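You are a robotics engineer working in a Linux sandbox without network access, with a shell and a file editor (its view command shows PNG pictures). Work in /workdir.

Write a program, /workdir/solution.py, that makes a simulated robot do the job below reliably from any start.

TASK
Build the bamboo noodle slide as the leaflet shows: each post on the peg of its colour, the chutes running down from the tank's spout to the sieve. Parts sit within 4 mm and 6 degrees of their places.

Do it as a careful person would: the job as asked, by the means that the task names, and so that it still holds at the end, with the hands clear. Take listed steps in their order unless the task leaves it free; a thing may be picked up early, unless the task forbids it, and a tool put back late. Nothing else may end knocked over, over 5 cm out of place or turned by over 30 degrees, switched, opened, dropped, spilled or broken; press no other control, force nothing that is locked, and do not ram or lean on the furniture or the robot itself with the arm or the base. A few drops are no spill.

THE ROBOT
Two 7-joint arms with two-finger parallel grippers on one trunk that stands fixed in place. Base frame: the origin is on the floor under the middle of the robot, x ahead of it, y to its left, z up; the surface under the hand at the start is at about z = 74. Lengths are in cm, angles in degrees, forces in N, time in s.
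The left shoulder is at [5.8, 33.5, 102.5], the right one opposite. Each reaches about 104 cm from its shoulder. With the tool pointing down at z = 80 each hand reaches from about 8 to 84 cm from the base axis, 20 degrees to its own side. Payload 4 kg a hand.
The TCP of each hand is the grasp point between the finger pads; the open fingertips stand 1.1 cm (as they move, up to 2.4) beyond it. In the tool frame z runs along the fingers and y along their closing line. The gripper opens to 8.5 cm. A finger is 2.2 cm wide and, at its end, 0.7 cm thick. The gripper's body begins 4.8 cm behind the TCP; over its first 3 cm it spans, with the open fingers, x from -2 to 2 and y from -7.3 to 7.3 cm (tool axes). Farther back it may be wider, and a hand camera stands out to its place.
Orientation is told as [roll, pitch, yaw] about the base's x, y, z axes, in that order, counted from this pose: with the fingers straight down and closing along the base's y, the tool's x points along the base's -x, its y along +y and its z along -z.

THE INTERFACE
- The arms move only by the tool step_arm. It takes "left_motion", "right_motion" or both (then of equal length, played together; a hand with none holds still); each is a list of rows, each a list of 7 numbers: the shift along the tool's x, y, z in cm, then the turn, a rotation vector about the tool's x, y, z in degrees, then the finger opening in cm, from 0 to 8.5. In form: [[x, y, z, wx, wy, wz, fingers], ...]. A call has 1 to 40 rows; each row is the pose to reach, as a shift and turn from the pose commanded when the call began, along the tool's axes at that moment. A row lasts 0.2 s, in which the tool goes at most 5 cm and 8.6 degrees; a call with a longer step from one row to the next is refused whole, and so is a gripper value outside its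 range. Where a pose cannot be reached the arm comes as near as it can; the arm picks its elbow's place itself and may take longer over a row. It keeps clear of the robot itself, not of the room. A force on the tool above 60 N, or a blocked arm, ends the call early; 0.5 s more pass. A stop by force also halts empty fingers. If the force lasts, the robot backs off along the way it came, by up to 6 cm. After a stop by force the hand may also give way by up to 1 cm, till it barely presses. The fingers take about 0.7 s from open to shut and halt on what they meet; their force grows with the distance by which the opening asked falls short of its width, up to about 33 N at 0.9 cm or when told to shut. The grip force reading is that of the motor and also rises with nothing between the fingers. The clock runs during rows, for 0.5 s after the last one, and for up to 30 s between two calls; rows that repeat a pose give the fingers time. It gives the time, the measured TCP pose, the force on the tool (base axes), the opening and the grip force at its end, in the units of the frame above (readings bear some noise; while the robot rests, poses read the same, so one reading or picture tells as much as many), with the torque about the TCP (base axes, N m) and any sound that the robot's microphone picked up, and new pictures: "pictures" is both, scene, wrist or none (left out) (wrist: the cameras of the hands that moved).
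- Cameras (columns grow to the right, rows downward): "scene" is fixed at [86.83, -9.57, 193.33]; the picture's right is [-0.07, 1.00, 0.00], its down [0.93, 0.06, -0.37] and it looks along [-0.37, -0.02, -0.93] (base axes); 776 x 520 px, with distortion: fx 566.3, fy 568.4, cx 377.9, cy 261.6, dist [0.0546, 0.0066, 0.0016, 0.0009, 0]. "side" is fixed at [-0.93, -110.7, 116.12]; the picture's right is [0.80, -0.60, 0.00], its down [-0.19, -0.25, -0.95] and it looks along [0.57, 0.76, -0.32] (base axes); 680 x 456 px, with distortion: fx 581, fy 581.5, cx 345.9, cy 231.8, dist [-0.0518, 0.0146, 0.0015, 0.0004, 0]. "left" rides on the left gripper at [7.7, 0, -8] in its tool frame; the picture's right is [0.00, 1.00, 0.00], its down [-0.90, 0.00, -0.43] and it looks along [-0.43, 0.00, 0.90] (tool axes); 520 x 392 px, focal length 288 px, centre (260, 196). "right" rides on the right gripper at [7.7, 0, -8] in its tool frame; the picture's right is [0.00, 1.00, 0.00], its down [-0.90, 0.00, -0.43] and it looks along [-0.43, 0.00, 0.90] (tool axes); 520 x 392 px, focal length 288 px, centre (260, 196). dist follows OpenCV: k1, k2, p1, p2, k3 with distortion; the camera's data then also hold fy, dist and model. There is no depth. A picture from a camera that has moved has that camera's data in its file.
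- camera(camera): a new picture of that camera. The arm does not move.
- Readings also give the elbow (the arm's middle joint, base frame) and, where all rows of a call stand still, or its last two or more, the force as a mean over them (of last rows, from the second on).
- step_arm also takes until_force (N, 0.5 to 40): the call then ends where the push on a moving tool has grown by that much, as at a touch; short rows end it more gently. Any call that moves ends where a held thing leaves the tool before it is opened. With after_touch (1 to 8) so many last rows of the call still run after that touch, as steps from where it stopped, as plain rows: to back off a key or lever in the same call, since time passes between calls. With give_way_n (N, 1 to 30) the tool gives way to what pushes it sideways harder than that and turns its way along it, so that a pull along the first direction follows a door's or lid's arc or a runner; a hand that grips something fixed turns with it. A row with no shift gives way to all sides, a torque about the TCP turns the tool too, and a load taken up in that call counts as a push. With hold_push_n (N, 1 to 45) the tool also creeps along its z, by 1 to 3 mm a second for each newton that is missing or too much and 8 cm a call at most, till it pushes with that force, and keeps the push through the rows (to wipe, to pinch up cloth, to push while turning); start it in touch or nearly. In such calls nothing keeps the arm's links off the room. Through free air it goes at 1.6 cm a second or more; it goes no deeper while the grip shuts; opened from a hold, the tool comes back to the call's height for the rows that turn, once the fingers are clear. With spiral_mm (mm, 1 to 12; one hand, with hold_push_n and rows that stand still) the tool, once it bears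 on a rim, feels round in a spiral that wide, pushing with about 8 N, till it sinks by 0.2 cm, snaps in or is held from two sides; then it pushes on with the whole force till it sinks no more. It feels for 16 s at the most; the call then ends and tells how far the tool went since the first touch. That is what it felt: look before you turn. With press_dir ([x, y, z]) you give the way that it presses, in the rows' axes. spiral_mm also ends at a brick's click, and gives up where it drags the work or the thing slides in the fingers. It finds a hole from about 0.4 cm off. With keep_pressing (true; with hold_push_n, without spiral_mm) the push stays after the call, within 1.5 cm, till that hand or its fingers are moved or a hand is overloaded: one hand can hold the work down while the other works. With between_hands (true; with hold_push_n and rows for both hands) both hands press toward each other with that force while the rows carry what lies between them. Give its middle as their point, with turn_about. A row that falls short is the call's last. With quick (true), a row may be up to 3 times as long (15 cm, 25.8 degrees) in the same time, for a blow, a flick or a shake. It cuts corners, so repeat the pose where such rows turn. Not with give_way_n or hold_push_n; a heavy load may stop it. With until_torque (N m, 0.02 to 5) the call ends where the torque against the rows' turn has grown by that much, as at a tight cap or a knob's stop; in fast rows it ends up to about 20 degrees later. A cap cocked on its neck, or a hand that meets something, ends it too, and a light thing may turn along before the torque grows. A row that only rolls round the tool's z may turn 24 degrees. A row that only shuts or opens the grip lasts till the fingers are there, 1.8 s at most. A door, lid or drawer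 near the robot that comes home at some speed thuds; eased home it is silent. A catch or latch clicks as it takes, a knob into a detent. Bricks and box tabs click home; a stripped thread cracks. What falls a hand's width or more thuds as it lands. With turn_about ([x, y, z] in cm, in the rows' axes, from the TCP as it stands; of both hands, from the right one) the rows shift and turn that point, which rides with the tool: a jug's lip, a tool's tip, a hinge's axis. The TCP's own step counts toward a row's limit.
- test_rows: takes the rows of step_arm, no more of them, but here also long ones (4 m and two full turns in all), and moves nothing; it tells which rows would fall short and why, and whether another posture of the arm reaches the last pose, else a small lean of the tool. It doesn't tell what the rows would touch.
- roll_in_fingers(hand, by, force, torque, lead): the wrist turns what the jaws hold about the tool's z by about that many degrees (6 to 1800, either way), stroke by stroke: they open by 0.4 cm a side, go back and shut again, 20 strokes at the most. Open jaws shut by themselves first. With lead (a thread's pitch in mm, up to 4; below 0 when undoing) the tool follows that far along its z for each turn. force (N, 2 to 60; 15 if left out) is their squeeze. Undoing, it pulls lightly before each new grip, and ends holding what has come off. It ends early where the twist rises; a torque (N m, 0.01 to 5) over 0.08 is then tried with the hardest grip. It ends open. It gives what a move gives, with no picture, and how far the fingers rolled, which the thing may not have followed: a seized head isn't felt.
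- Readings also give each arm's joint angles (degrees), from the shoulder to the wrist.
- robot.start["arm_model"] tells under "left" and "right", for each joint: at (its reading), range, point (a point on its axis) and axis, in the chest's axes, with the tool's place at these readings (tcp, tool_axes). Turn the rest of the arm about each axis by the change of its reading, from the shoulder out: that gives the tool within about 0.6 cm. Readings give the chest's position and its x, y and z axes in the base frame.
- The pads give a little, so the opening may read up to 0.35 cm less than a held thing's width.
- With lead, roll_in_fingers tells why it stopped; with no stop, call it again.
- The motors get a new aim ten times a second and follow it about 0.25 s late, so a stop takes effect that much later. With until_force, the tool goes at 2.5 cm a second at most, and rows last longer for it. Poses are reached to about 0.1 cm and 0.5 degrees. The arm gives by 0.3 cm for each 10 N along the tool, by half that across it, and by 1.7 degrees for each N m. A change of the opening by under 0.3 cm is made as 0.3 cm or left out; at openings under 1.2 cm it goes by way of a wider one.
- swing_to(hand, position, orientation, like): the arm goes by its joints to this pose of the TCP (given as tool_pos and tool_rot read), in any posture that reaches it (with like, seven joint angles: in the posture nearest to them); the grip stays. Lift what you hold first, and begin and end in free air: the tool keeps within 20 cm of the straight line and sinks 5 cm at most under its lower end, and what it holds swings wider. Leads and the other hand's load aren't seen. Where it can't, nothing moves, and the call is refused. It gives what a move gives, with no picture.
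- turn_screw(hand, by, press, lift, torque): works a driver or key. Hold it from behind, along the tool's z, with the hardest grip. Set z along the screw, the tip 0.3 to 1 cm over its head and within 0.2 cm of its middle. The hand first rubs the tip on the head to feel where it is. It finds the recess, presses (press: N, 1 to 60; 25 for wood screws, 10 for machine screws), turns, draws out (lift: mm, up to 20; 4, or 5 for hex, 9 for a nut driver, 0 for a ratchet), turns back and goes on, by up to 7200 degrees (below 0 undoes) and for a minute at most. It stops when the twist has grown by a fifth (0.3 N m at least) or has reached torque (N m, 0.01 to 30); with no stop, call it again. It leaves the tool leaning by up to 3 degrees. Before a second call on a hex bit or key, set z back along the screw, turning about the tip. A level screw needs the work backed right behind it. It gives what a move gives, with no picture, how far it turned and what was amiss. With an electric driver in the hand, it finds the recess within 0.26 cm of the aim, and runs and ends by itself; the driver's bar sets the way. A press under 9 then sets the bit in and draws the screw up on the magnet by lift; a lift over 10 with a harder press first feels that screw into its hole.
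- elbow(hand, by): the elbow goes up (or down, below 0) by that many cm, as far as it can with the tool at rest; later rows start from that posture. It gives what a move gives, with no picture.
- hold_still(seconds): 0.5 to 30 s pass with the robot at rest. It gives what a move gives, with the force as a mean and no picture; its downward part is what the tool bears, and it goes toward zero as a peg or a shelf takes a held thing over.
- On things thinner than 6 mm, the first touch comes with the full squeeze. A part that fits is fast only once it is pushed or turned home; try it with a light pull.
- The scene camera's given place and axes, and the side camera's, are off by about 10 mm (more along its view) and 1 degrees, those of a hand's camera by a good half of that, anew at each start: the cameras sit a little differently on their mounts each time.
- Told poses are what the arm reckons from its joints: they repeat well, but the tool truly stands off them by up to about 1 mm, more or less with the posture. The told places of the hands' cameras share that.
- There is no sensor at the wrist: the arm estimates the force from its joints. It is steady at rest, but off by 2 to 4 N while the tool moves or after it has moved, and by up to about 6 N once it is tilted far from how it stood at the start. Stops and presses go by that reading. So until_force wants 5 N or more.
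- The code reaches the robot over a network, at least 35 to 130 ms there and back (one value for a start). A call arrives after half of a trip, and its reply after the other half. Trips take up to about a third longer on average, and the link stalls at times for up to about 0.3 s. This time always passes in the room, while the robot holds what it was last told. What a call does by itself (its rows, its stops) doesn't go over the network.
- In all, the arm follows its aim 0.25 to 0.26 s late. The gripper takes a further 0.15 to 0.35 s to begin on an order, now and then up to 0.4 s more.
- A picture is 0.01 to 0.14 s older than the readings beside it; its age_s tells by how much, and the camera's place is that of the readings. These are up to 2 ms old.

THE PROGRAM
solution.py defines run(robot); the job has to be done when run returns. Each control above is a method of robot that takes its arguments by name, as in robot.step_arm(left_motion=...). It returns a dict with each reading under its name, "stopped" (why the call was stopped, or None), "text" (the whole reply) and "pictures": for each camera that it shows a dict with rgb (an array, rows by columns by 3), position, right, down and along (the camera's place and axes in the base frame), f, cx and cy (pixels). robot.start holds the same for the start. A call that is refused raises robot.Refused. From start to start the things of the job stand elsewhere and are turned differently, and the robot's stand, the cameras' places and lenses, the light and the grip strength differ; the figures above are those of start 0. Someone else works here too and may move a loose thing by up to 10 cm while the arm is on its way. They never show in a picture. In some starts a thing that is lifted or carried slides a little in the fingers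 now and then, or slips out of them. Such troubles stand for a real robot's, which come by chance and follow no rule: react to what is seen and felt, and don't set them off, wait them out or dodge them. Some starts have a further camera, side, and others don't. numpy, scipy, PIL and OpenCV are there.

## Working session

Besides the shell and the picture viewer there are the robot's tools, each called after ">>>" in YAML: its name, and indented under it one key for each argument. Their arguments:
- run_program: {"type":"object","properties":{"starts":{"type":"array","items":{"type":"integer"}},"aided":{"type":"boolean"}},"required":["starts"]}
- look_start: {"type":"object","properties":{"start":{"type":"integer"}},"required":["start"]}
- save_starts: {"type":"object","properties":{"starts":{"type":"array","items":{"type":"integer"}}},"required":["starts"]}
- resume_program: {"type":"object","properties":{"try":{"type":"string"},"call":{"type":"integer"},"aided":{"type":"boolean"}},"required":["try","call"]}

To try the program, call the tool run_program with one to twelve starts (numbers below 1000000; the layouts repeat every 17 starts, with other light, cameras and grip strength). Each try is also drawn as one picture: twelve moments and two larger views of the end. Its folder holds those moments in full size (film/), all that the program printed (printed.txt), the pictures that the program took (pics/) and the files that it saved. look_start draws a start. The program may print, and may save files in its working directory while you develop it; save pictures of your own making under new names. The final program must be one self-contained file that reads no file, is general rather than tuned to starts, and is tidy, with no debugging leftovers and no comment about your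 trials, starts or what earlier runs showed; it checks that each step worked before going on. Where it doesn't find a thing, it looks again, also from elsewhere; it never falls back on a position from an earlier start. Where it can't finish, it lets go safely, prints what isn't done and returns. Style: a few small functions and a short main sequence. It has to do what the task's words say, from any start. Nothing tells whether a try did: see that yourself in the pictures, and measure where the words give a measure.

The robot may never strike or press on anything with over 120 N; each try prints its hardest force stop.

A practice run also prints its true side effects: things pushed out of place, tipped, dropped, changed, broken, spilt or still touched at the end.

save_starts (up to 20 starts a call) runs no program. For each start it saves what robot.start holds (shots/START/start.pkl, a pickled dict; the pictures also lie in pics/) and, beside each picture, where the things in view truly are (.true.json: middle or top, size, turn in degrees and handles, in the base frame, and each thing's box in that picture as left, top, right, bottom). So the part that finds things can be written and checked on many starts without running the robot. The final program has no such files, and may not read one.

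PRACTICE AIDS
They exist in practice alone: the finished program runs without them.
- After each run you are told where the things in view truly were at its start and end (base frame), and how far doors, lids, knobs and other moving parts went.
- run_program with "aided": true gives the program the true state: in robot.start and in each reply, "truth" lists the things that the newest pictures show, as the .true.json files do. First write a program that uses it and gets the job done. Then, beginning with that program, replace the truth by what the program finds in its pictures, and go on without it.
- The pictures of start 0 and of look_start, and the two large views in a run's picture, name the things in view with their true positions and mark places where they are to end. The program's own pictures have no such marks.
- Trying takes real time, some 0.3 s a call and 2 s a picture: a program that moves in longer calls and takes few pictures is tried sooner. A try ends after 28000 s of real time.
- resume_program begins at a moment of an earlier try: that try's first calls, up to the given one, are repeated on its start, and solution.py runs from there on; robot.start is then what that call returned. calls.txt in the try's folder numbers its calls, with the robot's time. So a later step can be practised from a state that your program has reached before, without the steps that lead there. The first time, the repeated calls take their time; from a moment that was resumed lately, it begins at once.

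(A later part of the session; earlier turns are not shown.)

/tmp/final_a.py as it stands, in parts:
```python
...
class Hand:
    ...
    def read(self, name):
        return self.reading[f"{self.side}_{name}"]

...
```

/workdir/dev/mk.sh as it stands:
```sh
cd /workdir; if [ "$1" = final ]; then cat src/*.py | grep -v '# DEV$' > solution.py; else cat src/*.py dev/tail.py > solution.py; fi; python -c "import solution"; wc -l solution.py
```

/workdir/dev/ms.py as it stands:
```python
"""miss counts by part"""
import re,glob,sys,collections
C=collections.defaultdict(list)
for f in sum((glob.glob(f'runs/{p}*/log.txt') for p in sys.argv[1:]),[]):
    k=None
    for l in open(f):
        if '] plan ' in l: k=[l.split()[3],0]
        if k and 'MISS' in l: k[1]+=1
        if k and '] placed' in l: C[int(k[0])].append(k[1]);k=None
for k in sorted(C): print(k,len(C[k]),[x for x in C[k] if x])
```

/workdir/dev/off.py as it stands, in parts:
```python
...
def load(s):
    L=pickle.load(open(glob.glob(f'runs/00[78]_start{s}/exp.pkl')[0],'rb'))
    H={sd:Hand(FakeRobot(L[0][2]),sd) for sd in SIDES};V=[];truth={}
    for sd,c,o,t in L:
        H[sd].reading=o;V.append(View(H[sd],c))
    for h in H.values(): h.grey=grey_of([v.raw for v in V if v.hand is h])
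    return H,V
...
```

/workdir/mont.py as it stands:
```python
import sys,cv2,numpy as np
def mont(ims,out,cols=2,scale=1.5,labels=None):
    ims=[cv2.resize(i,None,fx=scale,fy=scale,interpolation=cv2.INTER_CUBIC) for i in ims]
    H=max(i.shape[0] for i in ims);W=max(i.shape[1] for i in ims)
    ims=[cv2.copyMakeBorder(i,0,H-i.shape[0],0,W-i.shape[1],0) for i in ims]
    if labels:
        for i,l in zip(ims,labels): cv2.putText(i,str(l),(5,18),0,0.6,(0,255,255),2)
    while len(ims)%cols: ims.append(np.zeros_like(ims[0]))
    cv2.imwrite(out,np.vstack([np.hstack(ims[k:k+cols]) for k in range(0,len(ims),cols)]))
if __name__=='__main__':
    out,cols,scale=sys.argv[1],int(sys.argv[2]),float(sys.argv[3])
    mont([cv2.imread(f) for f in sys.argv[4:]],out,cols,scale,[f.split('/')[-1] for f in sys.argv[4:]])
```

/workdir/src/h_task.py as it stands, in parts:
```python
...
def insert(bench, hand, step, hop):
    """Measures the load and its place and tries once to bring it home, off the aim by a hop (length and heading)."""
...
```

View /workdir/v/a.png

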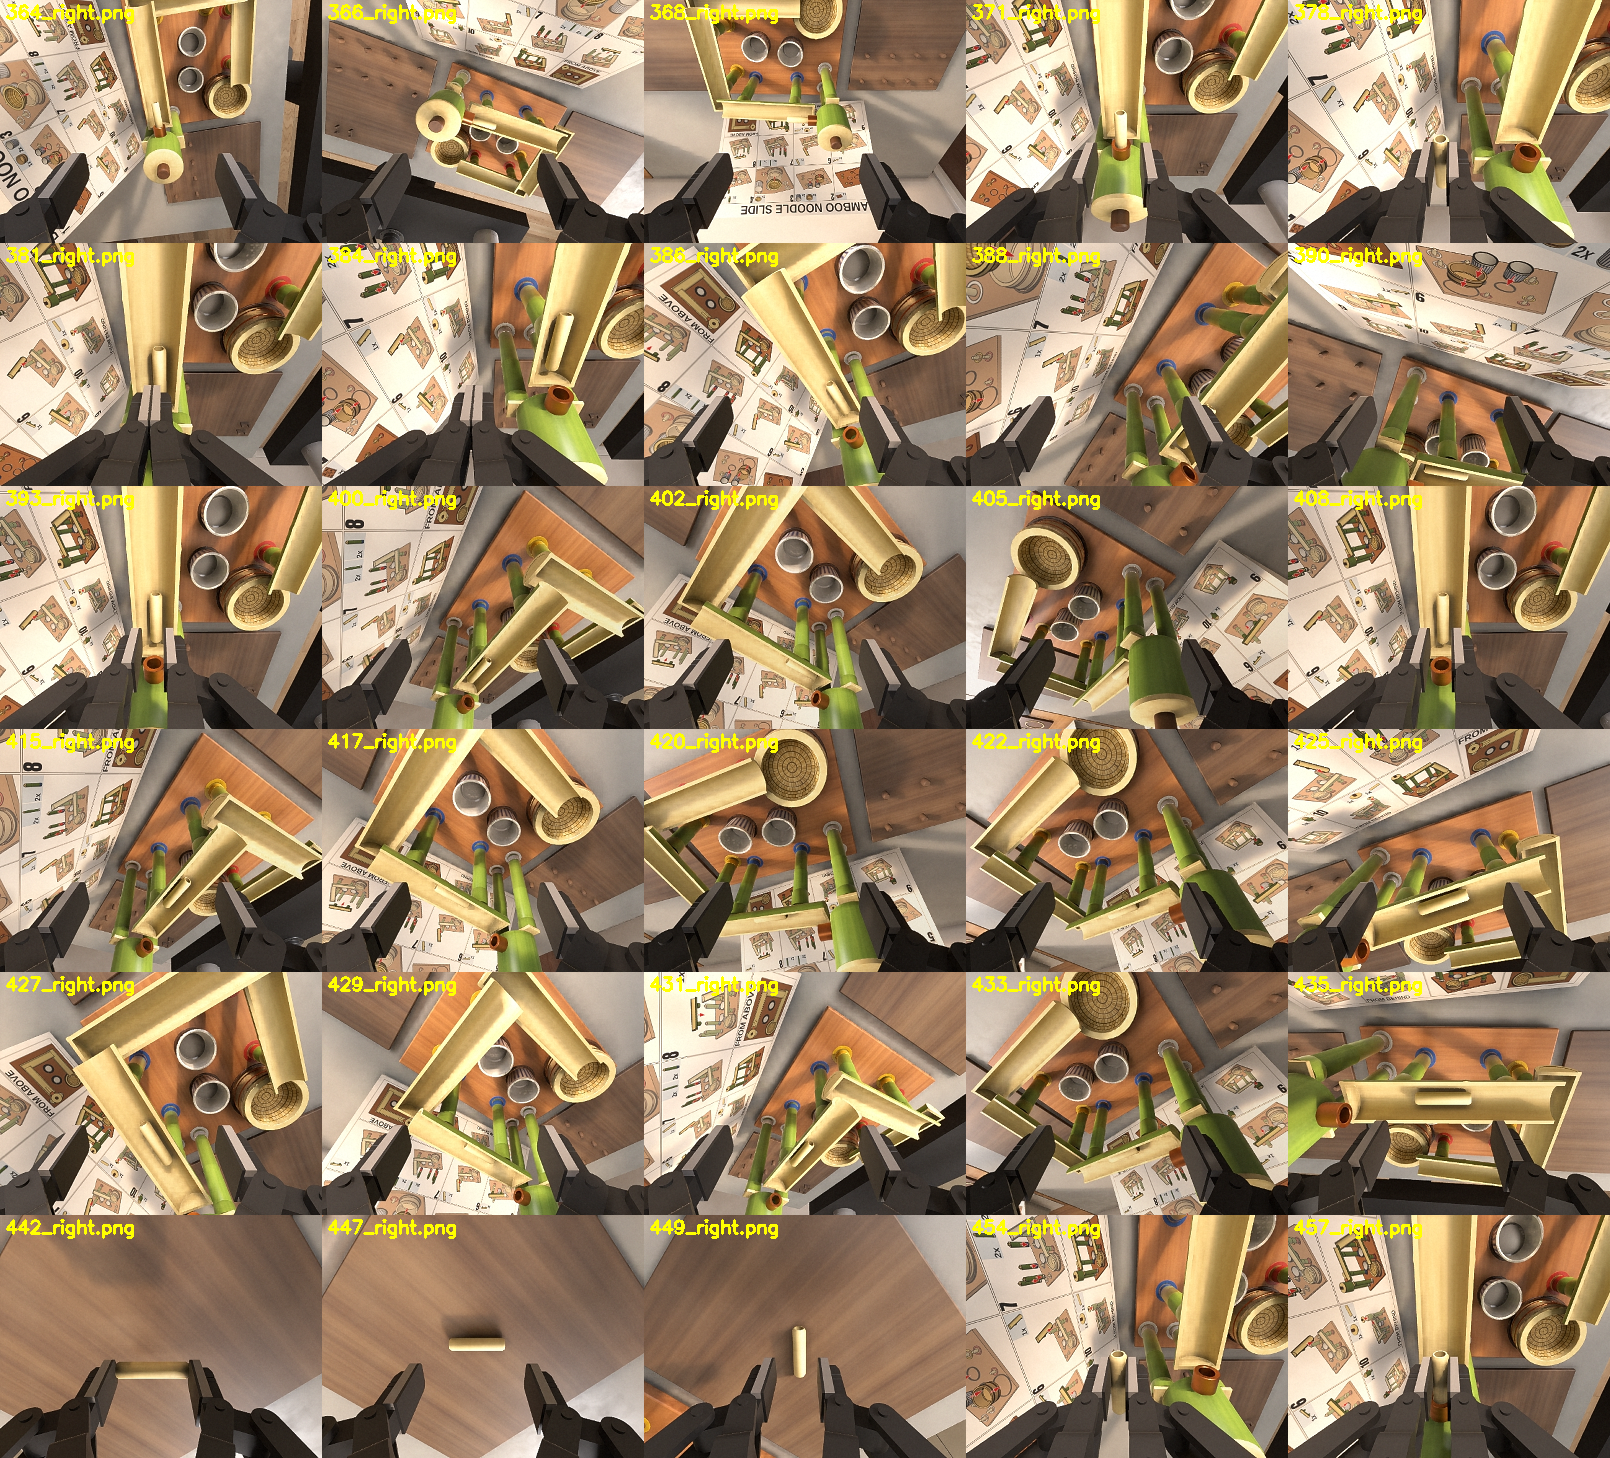

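View /workdir/v/b.png

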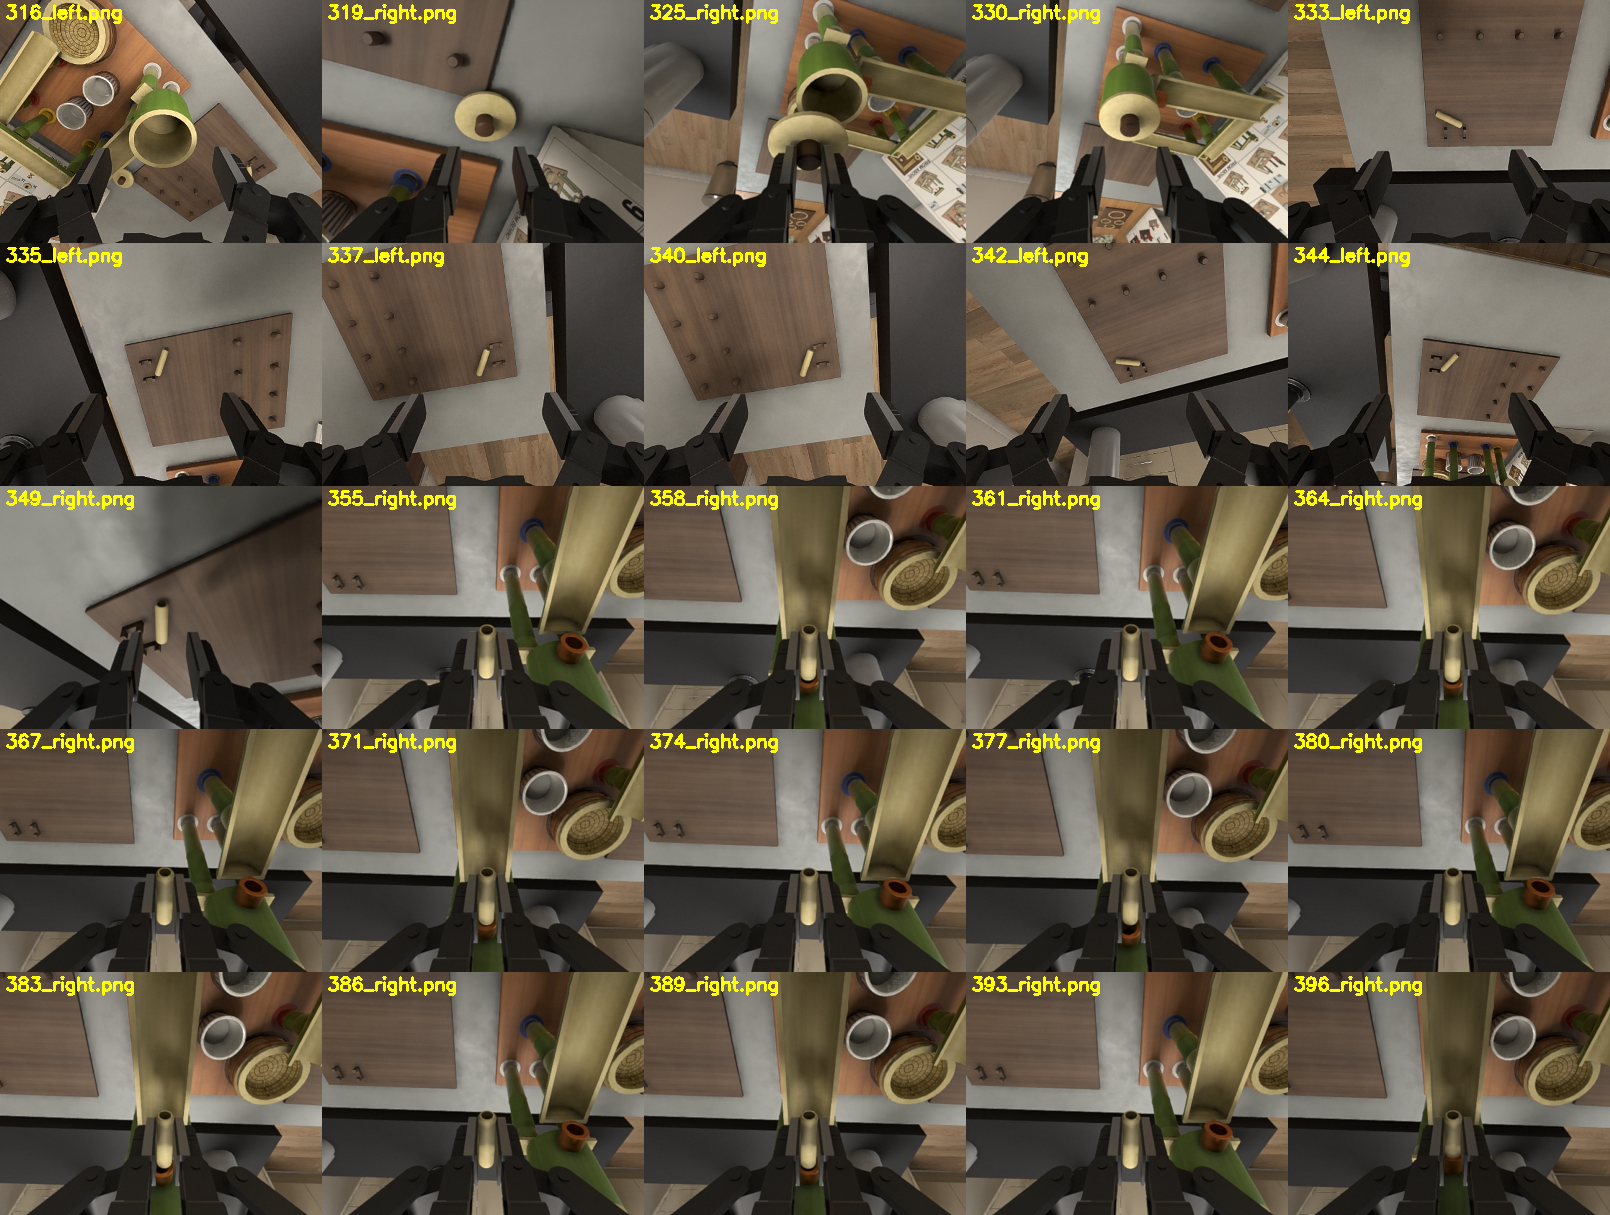

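```bash
cd /workdir && sh dev/mk.sh
```

```text
2092 solution.py
```

>>> run_program:
  starts: [95,102]

```text
start 95: the program ran to its end; ended at 803 s after 322 calls; force stops 0; side effects: none; picture: runs/051_start95/film.png
truly, at the start (base frame, cm): noodle slide base middle [43.9, -25.4, 75.7], turned 2.0 degrees; red-banded bamboo post middle [44.1, -2.9, 77.3], turned -65.0 degrees; red-banded bamboo post middle [54.8, 0.1, 77.3], turned -53.0 degrees; yellow-banded bamboo post middle [46.0, 4.2, 79.2], turned -90.0 degrees; yellow-banded bamboo post middle [50.6, -0.6, 79.2], turned -173.0 degrees; blue-banded bamboo post middle [46.0, 10.4, 81.1], turned -90.0 degrees; blue-banded bamboo post middle [52.8, 10.4, 81.1], turned -90.0 degrees; white-banded bamboo post middle [46.0, 16.6, 82.8], turned -90.0 degrees; white-banded bamboo post middle [52.8, 16.6, 82.8], turned -90.0 degrees; bamboo chute middle [39.5, -54.1, 77.2], turned 89.0 degrees; bamboo chute middle [46.3, -54.2, 77.2], turned 89.0 degrees; bamboo chute middle [55.6, -57.5, 76.9], turned -113.0 degrees; bamboo water tank middle [60.1, 27.7, 78.0], turned 36.0 degrees; cane spout middle [32.2, 15.4, 75.4], turned -118.0 degrees; tank lid middle [56.6, -6.6, 75.8], turned -170.0 degrees; striped dipping cup middle [39.2, 8.6, 77.1], turned 99.0 degrees
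truly, at the end (base frame, cm): noodle slide base middle [43.9, -25.4, 75.7], turned 2.0 degrees; red-banded bamboo post middle [53.3, -34.3, 78.1], turned -49.0 degrees; red-banded bamboo post middle [42.3, -34.6, 78.1], turned -66.0 degrees; yellow-banded bamboo post middle [54.5, -29.8, 80.0], turned -88.0 degrees; yellow-banded bamboo post middle [54.2, -18.7, 80.0], turned -170.0 degrees; blue-banded bamboo post middle [49.7, -17.1, 81.9], turned -133.0 degrees; blue-banded bamboo post middle [38.7, -17.4, 81.9], turned -88.0 degrees; white-banded bamboo post middle [31.4, -15.0, 83.6], turned -88.0 degrees; white-banded bamboo post middle [31.5, -20.2, 83.6], turned -134.0 degrees; bamboo chute middle [44.2, -17.3, 89.6], turned 2.0 degrees; bamboo chute middle [54.4, -24.2, 85.8], turned -89.0 degrees; bamboo chute middle [47.8, -34.4, 82.0], turned -178.0 degrees; bamboo water tank middle [32.3, -17.6, 94.6], turned 2.0 degrees; cane spout middle [37.1, -17.4, 93.9], turned -178.0 degrees; tank lid middle [31.5, -17.6, 99.2], turned -168.0 degrees; striped dipping cup middle [47.9, -25.6, 77.9], turned 86.0 degrees
Trying again: the spout cannot be reached.
Trying again: the fingers missed the spout.
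Trying again: the right hand was stopped on its way.
The slide is built.

start 102: the program ran to its end; ended at 730 s after 318 calls; force stops 0; side effects: none; picture: runs/051_start102/film.png
truly, at the start (base frame, cm): noodle slide base middle [48.6, -19.4, 75.7], turned -91.0 degrees; red-banded bamboo post middle [51.0, 3.0, 77.3], turned -90.0 degrees; red-banded bamboo post middle [37.2, 14.3, 77.3], turned -138.0 degrees; yellow-banded bamboo post middle [51.0, 9.2, 79.2], turned -90.0 degrees; yellow-banded bamboo post middle [61.6, 36.2, 78.4], turned -4.0 degrees; blue-banded bamboo post middle [51.0, 15.4, 81.1], turned -90.0 degrees; blue-banded bamboo post middle [57.8, 15.4, 81.1], turned -90.0 degrees; white-banded bamboo post middle [51.0, 21.6, 82.8], turned -90.0 degrees; white-banded bamboo post middle [57.8, 21.6, 82.8], turned -90.0 degrees; bamboo chute middle [44.6, -49.6, 77.2], turned 90.0 degrees; bamboo chute middle [51.4, -49.6, 77.2], turned 90.0 degrees; bamboo chute middle [73.7, -59.7, 76.4], turned -122.0 degrees; bamboo water tank middle [35.6, 24.9, 78.5], turned -142.0 degrees; cane spout middle [54.3, 5.4, 75.4], turned -91.0 degrees; tank lid middle [49.2, 30.4, 75.3], turned -135.0 degrees; striped dipping cup middle [43.2, 11.7, 77.1], turned -90.0 degrees
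truly, at the end (base frame, cm): noodle slide base middle [48.3, -19.5, 75.7], turned -92.0 degrees; red-banded bamboo post middle [39.3, -17.3, 78.1], turned -47.0 degrees; red-banded bamboo post middle [39.0, -28.3, 78.1], turned 160.0 degrees; yellow-banded bamboo post middle [54.4, -30.2, 80.0], turned -94.0 degrees; yellow-banded bamboo post middle [43.4, -29.8, 80.0], turned -46.0 degrees; blue-banded bamboo post middle [56.7, -14.7, 81.9], turned -92.0 degrees; blue-banded bamboo post middle [56.3, -25.8, 81.9], turned 133.0 degrees; white-banded bamboo post middle [59.6, -7.7, 83.6], turned -92.0 degrees; white-banded bamboo post middle [54.3, -7.5, 83.6], turned -91.0 degrees; bamboo chute middle [48.9, -30.0, 85.8], turned 178.0 degrees; bamboo chute middle [39.2, -22.8, 82.0], turned 88.0 degrees; bamboo chute middle [56.5, -20.3, 89.6], turned -92.0 degrees; bamboo water tank middle [56.9, -8.4, 94.6], turned -93.0 degrees; cane spout middle [56.6, -13.4, 93.8], turned 87.0 degrees; tank lid middle [56.9, -7.6, 99.2], turned 148.0 degrees; striped dipping cup middle [49.1, -15.7, 77.9], turned -92.0 degrees
Trying again: the tub does not sit in its place.
The slide is built.
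```

```bash
cd /workdir && cp /tmp/final_a.py solution.py; sed -n '/STEP 17/,$p' runs/051_start95/log.txt | grep -v travel | cut -c1-200; echo; sed -n '/STEP 17/,$p' runs/051_start102/log.txt | grep -v travel | cut -c1-200; grep -n "MISS\|TROUBLE\|press" runs/051_start102/log.txt; grep " site " runs/051_start102/log.txt | awk '{print $1,$(NF-7),$(NF-6),$(NF-5),$(NF-4),$(NF-2)}' | tr '\n' ';'
```

```text
[258 607s] STEP 17
[258 607s] TROUBLE 17 the spout cannot be reached
[261 627s] untwist [-38.   21.4   1.1  73.9  -0.1  85.3  39.2] [ 0.17 -0.02 -0.18  0.1   0.6   0.1 ]
[267 646s] search 0.54 spout [32.19 15.41 75.39] yaw -115.5 tilt 92.6 
[267 646s] plan 17 left 13.2 spout [32.19 15.41 75.48] yaw -115.5 tilt 92.6 [ 32.09  15.6   78.01   4.81  14.31 151.47] [ 38.83  16.    77.9    0.    15.   180.  ] True
[269 655s] measure #82 0.62 [ 0.07  0.06 -0.11  2.3  -1.18  1.11] spout [32.26 15.48 75.37] yaw -27.1 tilt 90.0 
[271 659s] grasp None 4.12 5.2 2.6 [-0.13  0.34 -0.4  -1.42  1.4  -1.08]
[273 663s] TROUBLE 17 the fingers missed the spout
[280 680s] search 0.59 spout [32.8  16.25 75.42] yaw -76.8 tilt 90.1 
[280 680s] plan 17 right 2.7 spout [32.8  16.25 75.37] yaw -29.4 tilt 90.0 [ 33.38  17.3   77.44  -0.03  -0.06 240.63] [ 38.34 -17.5   96.09  -0.    -0.   180.58] False
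[284 697s] measure #83 0.56 [-0.06  0.02  0.   -0.   -0.01 -0.64] spout [32.73 16.28 75.37] yaw -30.0 tilt 90.0 
[286 701s] grasp None 1.2 1.2 29.3 [ 0.03 -0.04 -0.05 -0.29  0.09  0.63]
[288 706s] TROUBLE 17 the right hand was stopped on its way
[295 724s] search 0.5 spout [36.6  -2.53 75.45] yaw 30.5 tilt 90.8 
[295 724s] plan 17 left 2.1 spout [36.6  -2.53 75.37] yaw -52.3 tilt 90.0 [35.65 -3.26 77.44 -0.08 -0.07 37.72] [ 38.34 -17.5   96.09  -0.    -0.   180.58] False
[298 740s] measure #84 0.57 [ 0.01  0.07 -0.    0.    0.    0.38] spout [36.61 -2.46 75.37] yaw -51.9 tilt 90.0 
[300 744s] grasp None 1.16 1.2 28.8 [ 0.01  0.01  0.   -0.1  -0.21 -0.58]
[303 753s] load #85 0.69 [-0.13 -0.1  -0.04  0.03 -0.79 -0.55] 1.16 spout [ 35.63 -10.44  95.32] yaw 168.5 tilt 90.6 
[303 753s] site #86 0.41 [ 0.    0.06 -0.    0.    0.    0.08] base [ 44.02 -25.54  75.71] yaw 1.6 tilt 0.0 
[303 753s] support #87 0.54 [-0.01 -0.03 -0.    0.    0.    1.48] tank [ 32.34 -17.52  94.6 ] yaw 2.1 tilt 0.0 
[306 760s] slide #88 0.1 1.15 [-1.9  2.2 -0.9] [-0.05 -0.04  0.13  0.22  0.1   0.21] spout [ 37.07 -17.38  94.15] yaw 113.3 tilt 90.1 
[308 761s] slide #89 0.6 1.55 [-1.5  1.1 -1. ] [-0.57 -0.   -0.05  0.22  0.1   0.21] spout [ 36.55 -17.34  93.97] yaw 113.3 tilt 90.1 
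[312 766s] placed #90 17 0.52 [ 0.16  0.02 -0.   -0.    0.   -0.06] [ 0.16  0.02 -0.  ] spout [ 37.28 -17.32  94.02] yaw -70.2 tilt 90.0 
[321 794s] placed #91 1 0.56 [ 0.03  0.08 -0.   -0.   -0.    0.  ] [ 0.06  0.05 -0.  ] cup [ 40.14 -25.03  77.88] yaw 1.6 tilt 0.0 
[321 794s] placed #92 2 0.63 [-0.02  0.11 -0.   -0.    0.    0.  ] [-0.    0.16 -0.  ] cup [ 47.9  -25.71  77.88] yaw 1.6 tilt 0.0 
[321 794s] placed #93 3 0.62 [ 0.09  0.01  0.   -0.    0.   -0.  ] [ 0.13 -0.06  0.  ] sieve [ 35.01 -33.49  78.95] yaw 1.6 tilt 0.0 
[321 794s] placed #94 8 0.62 [ 0.16  0.01  0.   -0.    0.    0.19] [0.17 0.14 0.  ] chute [ 47.9  -34.51  82.07] yaw -178.4 tilt 0.0 
[321 794s] placed #95 9 0.61 [-0.05  0.14 -0.   -0.   -0.   -0.18] [-0.01  0.08 -0.  ] chute [ 54.44 -24.28  85.87] yaw -88.6 tilt 0.0 
[321 794s] placed #96 14 0.61 [ 0.05 -0.08 -0.    0.   -0.   -0.  ] [ 0.07  0.01 -0.  ] chute [ 44.22 -17.27  89.67] yaw 1.6 tilt 0.0 
[321 794s] placed #97 16 0.66 [-0.02 -0.01 -0.   -0.   -0.    0.  ] [ 0.08 -0.03 -0.  ] lid [ 31.5  -17.64  99.29] yaw 1.6 tilt 0.0 
[321 794s] placed #98 17 0.53 [-0.07 -0.01 -0.11 -0.16  5.23 -0.63] [ 0.1   0.01 -0.11] spout [ 37.12 -17.39  93.91] yaw -178.6 tilt 95.2 
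[322 803s] cpu 117.09527866100001

[292 665s] STEP 17
[292 665s] plan 17 right 0.2 spout [54.23  5.39 75.37] yaw 179.2 tilt 90.0 [ 54.25   6.59  77.44   0.     0.06 269.17] [ 56.56 -14.26  96.09   0.     0.    86.55] False
[295 677s] measure #103 0.56 [ 0.06 -0.   -0.   -0.   -0.   -0.16] spout [54.29  5.39 75.37] yaw 179.0 tilt 90.0 
[297 681s] grasp None 1.2 1.2 28.6 [-0.02 -0.05 -0.09 -0.3   0.16  0.37]
[300 690s] load #104 0.56 [ 0.07 -0.07  0.01  0.02 -0.29  0.1 ] 1.2 spout [ 63.61 -11.81  95.2 ] yaw 109.4 tilt 89.7 
[300 690s] site #105 0.44 [-0.09 -0.12 -0.    0.    0.    0.18] base [ 48.32 -19.55  75.7 ] yaw -91.6 tilt 0.0 
[300 690s] support #106 0.44 [-0.02  0.01 -0.   -0.   -0.    0.72] tank [56.81 -8.4  94.6 ] yaw -92.6 tilt 0.0 
[303 698s] slide #107 0.1 1.2 [-0.8 -1.7 -0.3] [-0.02  0.06  0.13 -0.33 -0.26  0.07] spout [ 56.58 -13.13  94.15] yaw -51.0 tilt 90.3 
[305 699s] slide #108 0.6 1.4 [ 0.8 -2.2  0.8] [ 0.02  0.66  0.04 -0.01  0.12  0.06] spout [ 56.61 -12.51  94.06] yaw -176.4 tilt 90.0 
[309 704s] placed #109 17 0.47 [ 0.   -0.28 -0.17  3.24 -0.19 -0.66] [ 0.   -0.28 -0.17] spout [ 56.6  -13.45  93.85] yaw 86.3 tilt 93.2 
[317 721s] placed #110 1 0.66 [-0.    0.02 -0.   -0.    0.   -0.  ] [ 0.02  0.03 -0.  ] cup [ 49.04 -15.67  77.87] yaw -91.7 tilt 0.0 
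[317 721s] placed #111 2 0.66 [ 0.07  0.11 -0.   -0.    0.    0.  ] [-0.02  0.14 -0.  ] cup [ 47.77 -23.33  77.87] yaw -91.7 tilt 0.0 
[317 721s] placed #112 3 0.64 [-0.02 -0.04  0.    0.    0.   -0.  ] [-0.04  0.07  0.  ] sieve [40.95 -9.97 78.94] yaw -91.7 tilt 0.0 
[317 721s] placed #113 8 0.6 [ 0.03  0.04 -0.   -0.   -0.   -0.14] [ 0.05  0.08 -0.  ] chute [ 39.14 -22.77  82.07] yaw 88.1 tilt 0.0 
[317 721s] placed #114 9 0.59 [-0.12  0.01 -0.    0.    0.    0.09] [-0.07  0.01 -0.  ] chute [ 48.83 -30.    85.87] yaw 178.5 tilt 0.0 
[317 721s] placed #115 14 0.58 [ 0.01  0.05 -0.   -0.   -0.    0.11] [ 0.01  0.01 -0.  ] chute [ 56.49 -20.28  89.67] yaw -91.9 tilt 0.0 
[317 721s] placed #116 16 0.47 [-0.02 -0.05 -0.   -0.    0.    0.  ] [ 0.04 -0.07 -0.  ] lid [56.87 -7.63 99.29] yaw -91.7 tilt 0.0 
[317 721s] placed #117 17 0.34 [ 0.03 -0.01 -0.    0.   -0.    0.3 ] [ 0.03 -0.29 -0.  ] spout [ 56.6  -13.44  94.02] yaw 122.4 tilt 90.0 
[318 730s] cpu 113.31987512399999
55:[55 154s] TROUBLE 0 the tub does not sit in its place
236:[241 565s] MISS (0, 0)
244:[246 573s] MISS (0, 0)
252:[251 581s] MISS (0.19, 90)
260:[256 590s] MISS (0.19, 270)
268:[262 600s] press 0.14 [-0.9  1.7 12.4] [ 0.04  0.01  0.14 -0.11 -0.35  0.08]
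[44 48.55 -19.36 75.7 ] -91.0;[63 48.49 -19.41 75.7 ] -91.1;[75 48.53 -19.37 75.7 ] -91.1;[87 48.59 -19.24 75.7 ] -90.6;[99 48.47 -19.41 75.7 ] -91.0;[111 48.54 -19.34 75.7 ] -91.1;[124 48.63 -19.27 75.7 ] -91.2;[137 48.5 -19.35 75.7 ] -91.1;[150 48.58 -19.26 75.7 ] -91.1;[163 48.58 -19.32 75.7 ] -91.1;[176 48.49 -19.35 75.7 ] -91.1;[189 48.52 -19.37 75.7 ] -91.0;[201 48.51 -19.34 75.7 ] -91.3;[213 48.48 -19.4 75.7 ] -90.9;[226 48.59 -19.35 75.7 ] -91.0;[239 48.51 -19.37 75.7 ] -91.0;[244 48.45 -19.38 75.7 ] -91.0;[249 48.47 -19.37 75.7 ] -91.0;[254 48.36 -19.48 75.7 ] -91.6;[259 48.34 -19.46 75.7 ] -91.6;[273 48.35 -19.56 75.7 ] -91.5;[287 48.38 -19.41 75.7 ] -91.8;[300 48.32 -19.55 75.7 ] -91.6;
```

```bash
cd /workdir && ls runs/050_start102/pics/3[56]*.png | xargs -n1 basename | tr '\n' ' '; cat > /tmp/z.py <<'EOF'
import cv2,sys,json
sys.path.insert(0,'/workdir')
from mont import mont
fs=[f'runs/050_start102/pics/{n}_right.png' for n in (352,355,357,361,371,378,454,457)]+[f'runs/050_start95/pics/{n}_right.png' for n in (355,358,377,396)]
import os
fs=[f for f in fs if os.path.exists(f)]
mont([cv2.imread(f)[150:350,180:420] for f in fs],'v/a.png',4,1.7,[f[9:].replace('pics/','') for f in fs])
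for f in fs: print(f[9:],json.load(open(f[:-3]+'json'))['position'])
EOF
python /tmp/z.py; python dev/ms.py 038 | tail -19 | grep -v "\[\]"; python dev/ms.py 040 | grep -v "\[\]"
```

```text
353_right.png 356_right.png 358_right.png 362_right.png 364_right.png 366_right.png 368_right.png start102/pics/371_right.png [56.84, -25.64, 106.2]
start102/pics/378_right.png [63.78, -22.89, 103.04]
start102/pics/454_right.png [63.96, -20.57, 105.35]
start102/pics/457_right.png [56.94, -21.67, 104.26]
start95/pics/355_right.png [47.37, -10.29, 103.16]
start95/pics/358_right.png [47.99, -17.11, 102.33]
start95/pics/377_right.png [47.49, -17.16, 102.71]
start95/pics/396_right.png [47.22, -16.89, 102.96]
5 12 [1]
7 12 [1]
8 12 [1, 3]
11 12 [1]
5 12 [4]
17 12 [1]
```

View /workdir/v/a.png

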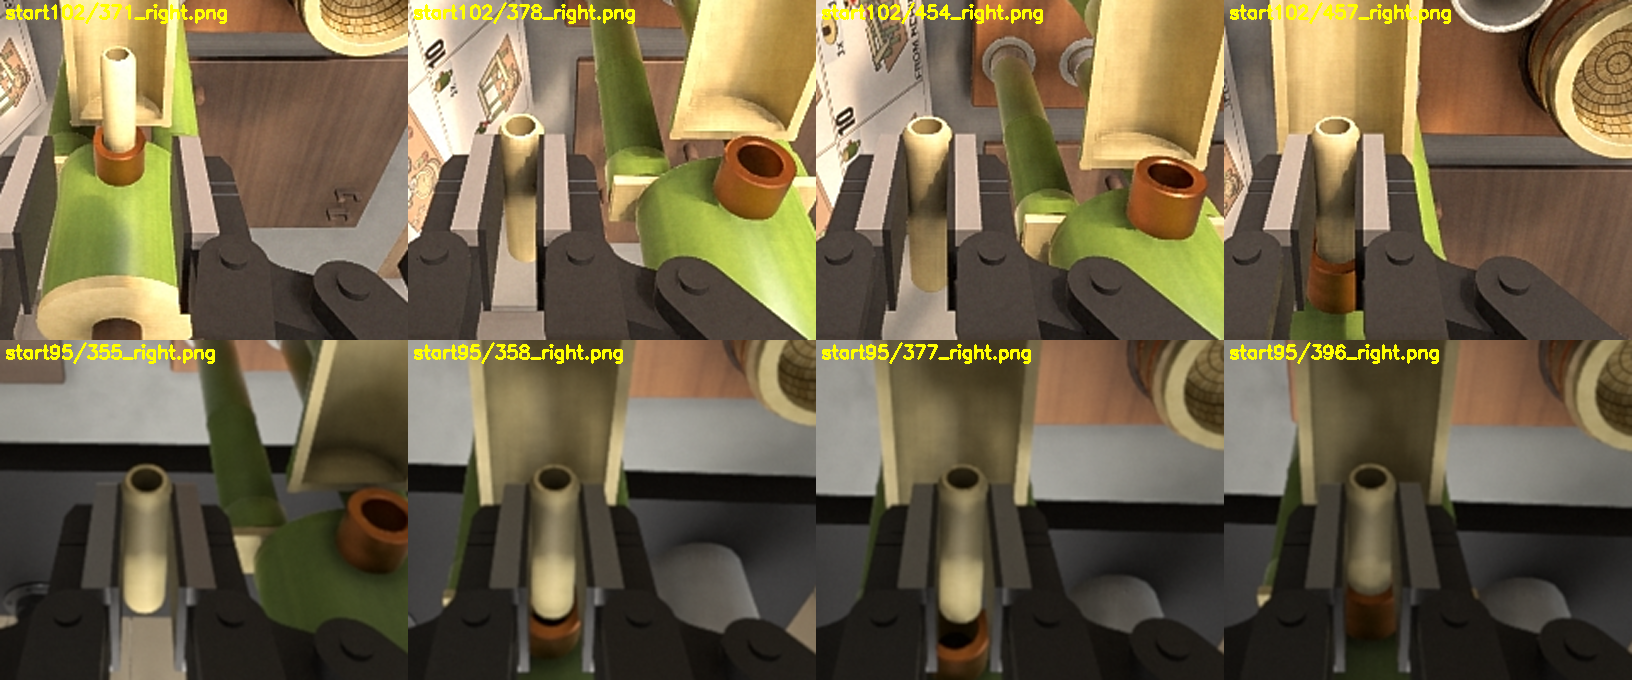

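```bash
cd /workdir && cat > dev/t63.py <<'EOF'
import sys,glob,re,numpy as np
np.set_printoptions(precision=1,suppress=True,linewidth=200)
def arrs(l): return [np.array(x.split(),float) for x in re.findall(r'\[([-0-9. e+]+)\]',l[l.index(']')+1:])]
n=0
for pre in sys.argv[1:]:
  for d in sorted(glob.glob(f'runs/{pre}_start*')):
    L=open(d+'/log.txt').read().split('\n'); cur=[]
    for l in L:
        w=l.split()
        if len(w)<4: continue
        if w[2]=='plan':
            cur.append(dict(hand=w[4][0],cost=w[5],pick=arrs(l)[1],place=arrs(l)[2],miss=0,aside=w[-1],ok=w[3]=='17' and 'spout' in l,sl=[]))
        elif w[2]=='MISS': cur[-1]['miss']+=1
        elif w[2]=='slide': cur[-1]['sl'].append(w[5])
    for c in cur:
        if c['ok']:
            n+=1
            if np.linalg.norm(c['place'][3:5])>5 or c['miss'] or c['aside']=='True' or len(c['sl'])>2: print(d[5:],c['hand'],c['cost'],c['pick'],c['place'],c['miss'],c['aside'],c['sl'])
print(n)
EOF
python dev/t63.py 029 030 038 040 049 051; sed -n '/^class Bench/,/^def make_way/p' src/g_look.py | grep -v "DEV$" | sed -n '9,95p'
```

```text
029_start36 l 7.9 [ 50.5  12.5  77.5  -4.5  14.3 197.4] [ 39.6  21.   77.5   0.   15.  180. ] 0 True []
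029_start39 l 3.4 [ 54.5  19.   77.4  -0.   -0.1 269.2] [ 56.4 -17.9  95.8  -0.2 -30.   89.6] 1 False ['0.2', '0.65', '1.35']
029_start40 l 2.2 [ 64.7  23.9  76.6   0.1   0.  193.2] [ 53.7 -18.   95.8  -0.1 -30.   89.9] 0 False ['1.3']
029_start41 l 1.9 [ 38.7  30.7  77.6   7.4  13.1 150.8] [ 50.3  -4.3  96.   15.4 -29.4  93.4] 0 False ['1.25', '1.3']
029_start43 l 7.9 [ 29.2 -19.3  76.8  12.4  -8.5  55.5] [ 40.7   3.7  77.6  10.6 -10.6  45. ] 0 True []
029_start43 r 0.0 [ 42.8   5.8  77.4  -0.3  -0.3 224.7] [ 55.1 -18.7  96.1   0.    0.   89.8] 0 False ['0.6', '1.05', '1.4']
029_start44 r 6.9 [ 33.   16.9  77.6 -13.2   7.  241.8] [ 38.9 -17.5  96.3  -0.3  15.  181. ] 0 False ['1.3']
030_start45 l 2.2 [ 66.1  17.   76.7   0.4   2.6 177.7] [ 54.3 -18.7  95.8   0.2 -30.   90.5] 0 False ['1.45']
030_start48 r 1.2 [ 32.7   7.6  76.8 -13.7  -6.1 293.8] [ 60.2 -23.4  96.3  15.    0.1  90.4] 0 False ['1.3']
030_start49 l 2.6 [ 69.9   9.7  76.8 -14.   -5.4 111.2] [ 59.5 -23.1  96.  -15.6 -29.3  86.1] 0 False ['1.4']
030_start50 r 10.1 [ 31.9   9.9  77.6   0.8 -15.  361.2] [ 55.9 -20.2  96.3  15.    0.3  91. ] 0 False ['1.2', '1.35']
030_start52 r 0.4 [ 27.3  14.9  76.8  13.8   6.  113.2] [ 58.7 -20.1  96.3  15.    0.3  91.3] 0 False ['1.1', '1.35']
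030_start53 l 7.7 [ 50.7  12.5  77.5  -4.4  14.5 196.8] [ 39.1  21.5  77.5   0.   15.  180. ] 0 True []
030_start56 l 3.6 [ 54.5  18.9  77.4   0.    0.1 267.7] [ 56.3 -17.9  95.8   0.2 -30.   90.5] 0 False ['0.9', '1.1', '1.6']
038_start57 l 2.1 [ 64.8  23.9  76.6   0.    0.  193. ] [ 53.9 -17.9  95.8  -0.1 -30.   89.9] 0 False ['1.55']
038_start58 l 1.8 [ 38.7  30.7  77.6   7.2  13.2 151.3] [ 50.3  -4.3  96.   15.3 -29.5  93.3] 0 False ['1.05', '1.4']
038_start60 l 15.5 [ 29.2 -19.1  76.8  12.2  -8.8  54.9] [ 53.3 -19.1  95.2  19.  -58.1  99.6] 0 False ['1.2', '1.2']
038_start61 r 7.0 [ 33.   17.   77.6 -13.2   7.1 241.8] [ 38.9 -17.4  96.3  -0.3  15.  181.2] 0 False ['0.85', '1.35']
038_start62 l 2.3 [ 66.3  17.1  76.7   0.5   2.8 178.3] [ 54.1 -18.5  95.8  -0.2 -30.   89.7] 0 False ['1.45']
038_start64 l 1.8 [ 58.3  34.7  76.8  -7.3  13.1 209.4] [ 59.2  -9.2  96.   15.8 -29.2  94.3] 0 False ['0.8', '1.25']
038_start66 l 2.7 [ 70.1  10.   76.8 -14.   -5.3 111. ] [ 59.6 -23.   96.  -16.1 -29.1  85.3] 0 False ['1.4']
038_start67 r 10.6 [ 31.7   9.9  77.6   0.6 -15.  361.6] [ 55.7 -20.2  96.3  15.    0.1  90.3] 0 False ['0.9', '1.4']
040_start69 r 0.4 [ 27.6  15.3  77.1   9.8   5.5 117. ] [ 58.8 -19.9  96.3  15.    0.2  90.9] 0 False ['1.25', '1.3']
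040_start70 l 7.6 [ 50.6  12.4  77.5  -4.4  14.3 196.9] [ 39.6  21.   77.5   0.   15.  180. ] 0 True []
040_start73 l 3.3 [ 54.5  19.   77.4  -0.   -0.1 268.6] [ 56.4 -17.9  95.8  -0.5 -30.   89.1] 0 False ['1.3']
040_start74 l 2.3 [ 64.6  24.1  76.6   0.1   0.  193.3] [ 53.7 -17.8  95.8  -0.4 -30.   89.3] 1 False ['0.2', '0.65', '1.25']
040_start74 l 3.1 [ 52.6 -20.4  96.2  -6.9 -30.8  92.8] [ 53.9 -17.7  95.9  -0.4 -30.   89.2] 0 False []
040_start75 l 1.8 [ 38.6  30.6  77.6   7.3  13.1 150.2] [ 50.2  -4.4  96.   14.6 -29.8  92. ] 0 False ['0.75', '1.25']
040_start77 l 15.6 [ 29.1 -19.2  76.8  12.2  -8.7  54.5] [ 53.3 -19.2  95.2  18.9 -58.1  99.5] 0 False ['1.3']
040_start78 r 7.3 [ 33.1  17.   77.6 -13.2   7.1 241.6] [ 38.9 -17.6  96.3  -0.2  15.  180.6] 0 False ['1.1', '1.45']
040_start79 l 2.3 [ 66.2  17.1  76.7   0.2   2.7 177.3] [ 54.3 -18.7  95.8   0.2 -30.   90.3] 0 False ['1.35']
049_start81 l 1.8 [ 58.9  34.8  76.9 -12.6  21.5 212.7] [ 59.2  -9.2  96.   15.6 -29.3  93.8] 0 False []
049_start81 l 2.5 [ 58.4  34.5  76.8  -6.6  13.5 210.5] [ 59.2  -9.2  96.   15.6 -29.3  93.8] 0 False ['1.35']
049_start83 l 2.6 [ 69.8   9.8  76.9 -10.4  -4.5 112.4] [ 59.7 -23.   96.  -15.5 -29.4  86.4] 0 False ['1.45']
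049_start84 r 10.5 [ 31.7  10.1  77.6   0.5 -15.  361.2] [ 55.8 -20.   96.3  15.    0.2  90.8] 0 False ['1.25', '1.35']
049_start86 r 0.4 [ 27.5  15.1  76.8  13.7   6.  113.5] [ 58.8 -19.9  96.3  15.    0.2  90.8] 0 False ['1.4']
049_start87 l 8.4 [ 50.7  12.6  77.5  -4.5  14.4 197.2] [ 39.1  21.   77.5   0.   15.  180. ] 0 True []
049_start90 l 3.0 [ 54.5  18.9  77.4   0.    0.1 268.9] [ 56.4 -18.   95.8   0.1 -30.   90.1] 0 False ['1.6']
049_start91 l 2.2 [ 65.1  24.   76.8  -2.4  10.3 192.8] [ 53.8 -18.   95.8  -0.3 -30.   89.4] 0 False []
049_start91 l 3.1 [ 64.7  24.   76.6   0.1   0.  193.3] [ 53.8 -18.   95.8  -0.3 -30.   89.4] 0 False ['1.45']
051_start95 l 13.2 [ 32.1  15.6  78.    4.8  14.3 151.5] [ 38.8  16.   77.9   0.   15.  180. ] 0 True []
73

    def things(self, *without):
        everything = (self.base, *self.fixtures, *self.built.values(), *self.loose)
        return [thing for thing in everything if thing not in without]

    def room(self, *without):
        """What to keep clear of; after setbacks a gripper may come closer."""
        return Room(self.things(*without) + self.lost, margin=0.2 if self.setbacks < 2 else 0.08)

    def missing(self):
        held = [hand.load for hand in self.hands if hand.load]
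        return list((Counter(KIT) - Counter(thing.shape for thing in self.things() + held)).elements())

    def whims(self, size):
        """Random costs that vary the choice of grip after setbacks."""
        return self.random.uniform(0, 1.5 * self.setbacks, size)

    def to_do(self):
        return [index for index in range(len(STEPS)) if index not in self.built]

    def on_base(self, thing):
        return ground(thing.centre[None], [self.base], 0)[0] > TABLE_TOP

    def carries(self, thing):
        return any(self.built.get(k) is thing for index in self.built for k, _ in STEPS[index].anchors)

    def vacancies(self, shape):
        """The places, by their steps, that are ready to take a shape."""
        return {index: self.goal(STEPS[index]) for index in self.to_do()
                if STEPS[index].shape is shape and all(k in self.built for k, _ in STEPS[index].anchors)}

    def placed(self, shape):
        return [thing for thing in self.built.values() if thing.shape is shape]

    def seat(self, index, thing):
        """Notes a thing as built, level and at the height of its place."""
        goal = self.goal(STEPS[index])
        self.built[index] = Thing(thing.shape, shift(*(thing.centre - moved(goal, thing.shape.centre))[:2]) @ goal)

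    def add(self, thing):
        """Notes a thing as built if it sits in a vacant place of its kind, and else as loose."""
        for index, goal in self.vacancies(thing.shape).items():
            if sits_at(thing, goal):
                return self.seat(index, thing)
        self.loose.append(settled(thing, self.things()))

    def remove(self, thing):
        self.loose = [other for other in self.loose if other is not thing]
        self.built = {index: other for index, other in self.built.items() if other is not thing}

    def lose(self, thing):
        self.remove(thing)
        self.lost.append(thing)

    def move_base(self, change):
        for thing in (self.base, *self.built.values()):
            thing.T = change @ thing.T

    def way(self, step):
        return self.base.T[:3, :3] @ step.way

    def exit_of(self, thing):
        """The direction in which a thing leaves where it is: up, unless it sticks in a place entered otherwise."""
        ways = [self.way(step) for step in STEPS if step.shape is thing.shape
                and norm(thing.centre - moved(self.base.T @ step.T, step.shape.centre)) < 2]
        return -ways[0] if ways else UP

    def goal(self, step):
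        """Where a step's part belongs, given where the parts that carry it really stand."""
        goal = self.base.T @ step.T
        if not step.anchors:
            return goal
        meant = np.array([moved(self.base.T @ STEPS[k].T, point) for k, point in step.anchors])
        found = np.array([moved(self.built[k].T, point) for k, point in step.anchors])
        yaw = heading(found[-1] - found[0]) - heading(meant[-1] - meant[0])
        offset = step.share * (found - meant).mean(0)[:2]
        return nudged(goal, np.r_[offset, 0, 0, 0, yaw], moved(inv(goal), meant.mean(0)))


def viewpoint(place, yaw, off):
    """The tool pose that has the camera at a place, looking so many degrees off straight down."""
    return shift(*place) @ turn(z=yaw) @ turn(y=CAMERA_SLANT - off) @ FINGERS_DOWN @ shift(*-CAMERA)


def travel(bench, hand, goal, opening=WIDE_OPEN):
    """Goes to a pose, clear of everything known, and sets an empty hand's opening on the way."""
    opening = hand.opening if hand.load else opening
```

```bash
cd /workdir && ls shots/0 shots/0/pics 2>/dev/null | head -20; python - <<'EOF'
import json,glob
f=glob.glob('shots/0/**/*scene*.true.json',recursive=True)[0]
d=json.load(open(f)); print(type(d), d.keys() if isinstance(d,dict) else len(d))
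th=d['things'] if isinstance(d,dict) else d
for t in th:
    if 'spout' in json.dumps(t) or 'tank' in json.dumps(t): print(t)
for k,v in (d.items() if isinstance(d,dict) else []):
    if k!='things': print(k,str(v)[:1500])
EOF
```

```text
shots/0:
pics
start.pkl

shots/0/pics:
000_left.json
000_left.png
000_left.true.json
000_right.json
000_right.png
000_right.true.json
000_scene.json
000_scene.png
000_scene.true.json
000_side.json
000_side.png
000_side.true.json
<class 'dict'> dict_keys(['time_s', 'things'])
{'name': 'bamboo water tank', 'centre': [35.6, 24.9, 78.5], 'size': [7.4, 7.7, 8.0], 'yaw': -142.0, 'tilt': 9, 'foot_top_z': [74.0, 83.1], 'box': [538, 213, 579, 254]}
{'name': 'cane spout', 'centre': [54.3, 5.4, 75.4], 'size': [5.2, 1.2, 1.2], 'yaw': -91.0, 'tilt': 18, 'foot_top_z': [74.6, 76.2], 'box': [453, 311, 478, 318]}
{'name': 'tank lid', 'centre': [49.2, 30.4, 75.3], 'size': [5.8, 5.8, 2.6], 'yaw': -135.0, 'tilt': 0, 'foot_top_z': [74.0, 76.6], 'box': [568, 284, 596, 311]}
time_s 0.0
```

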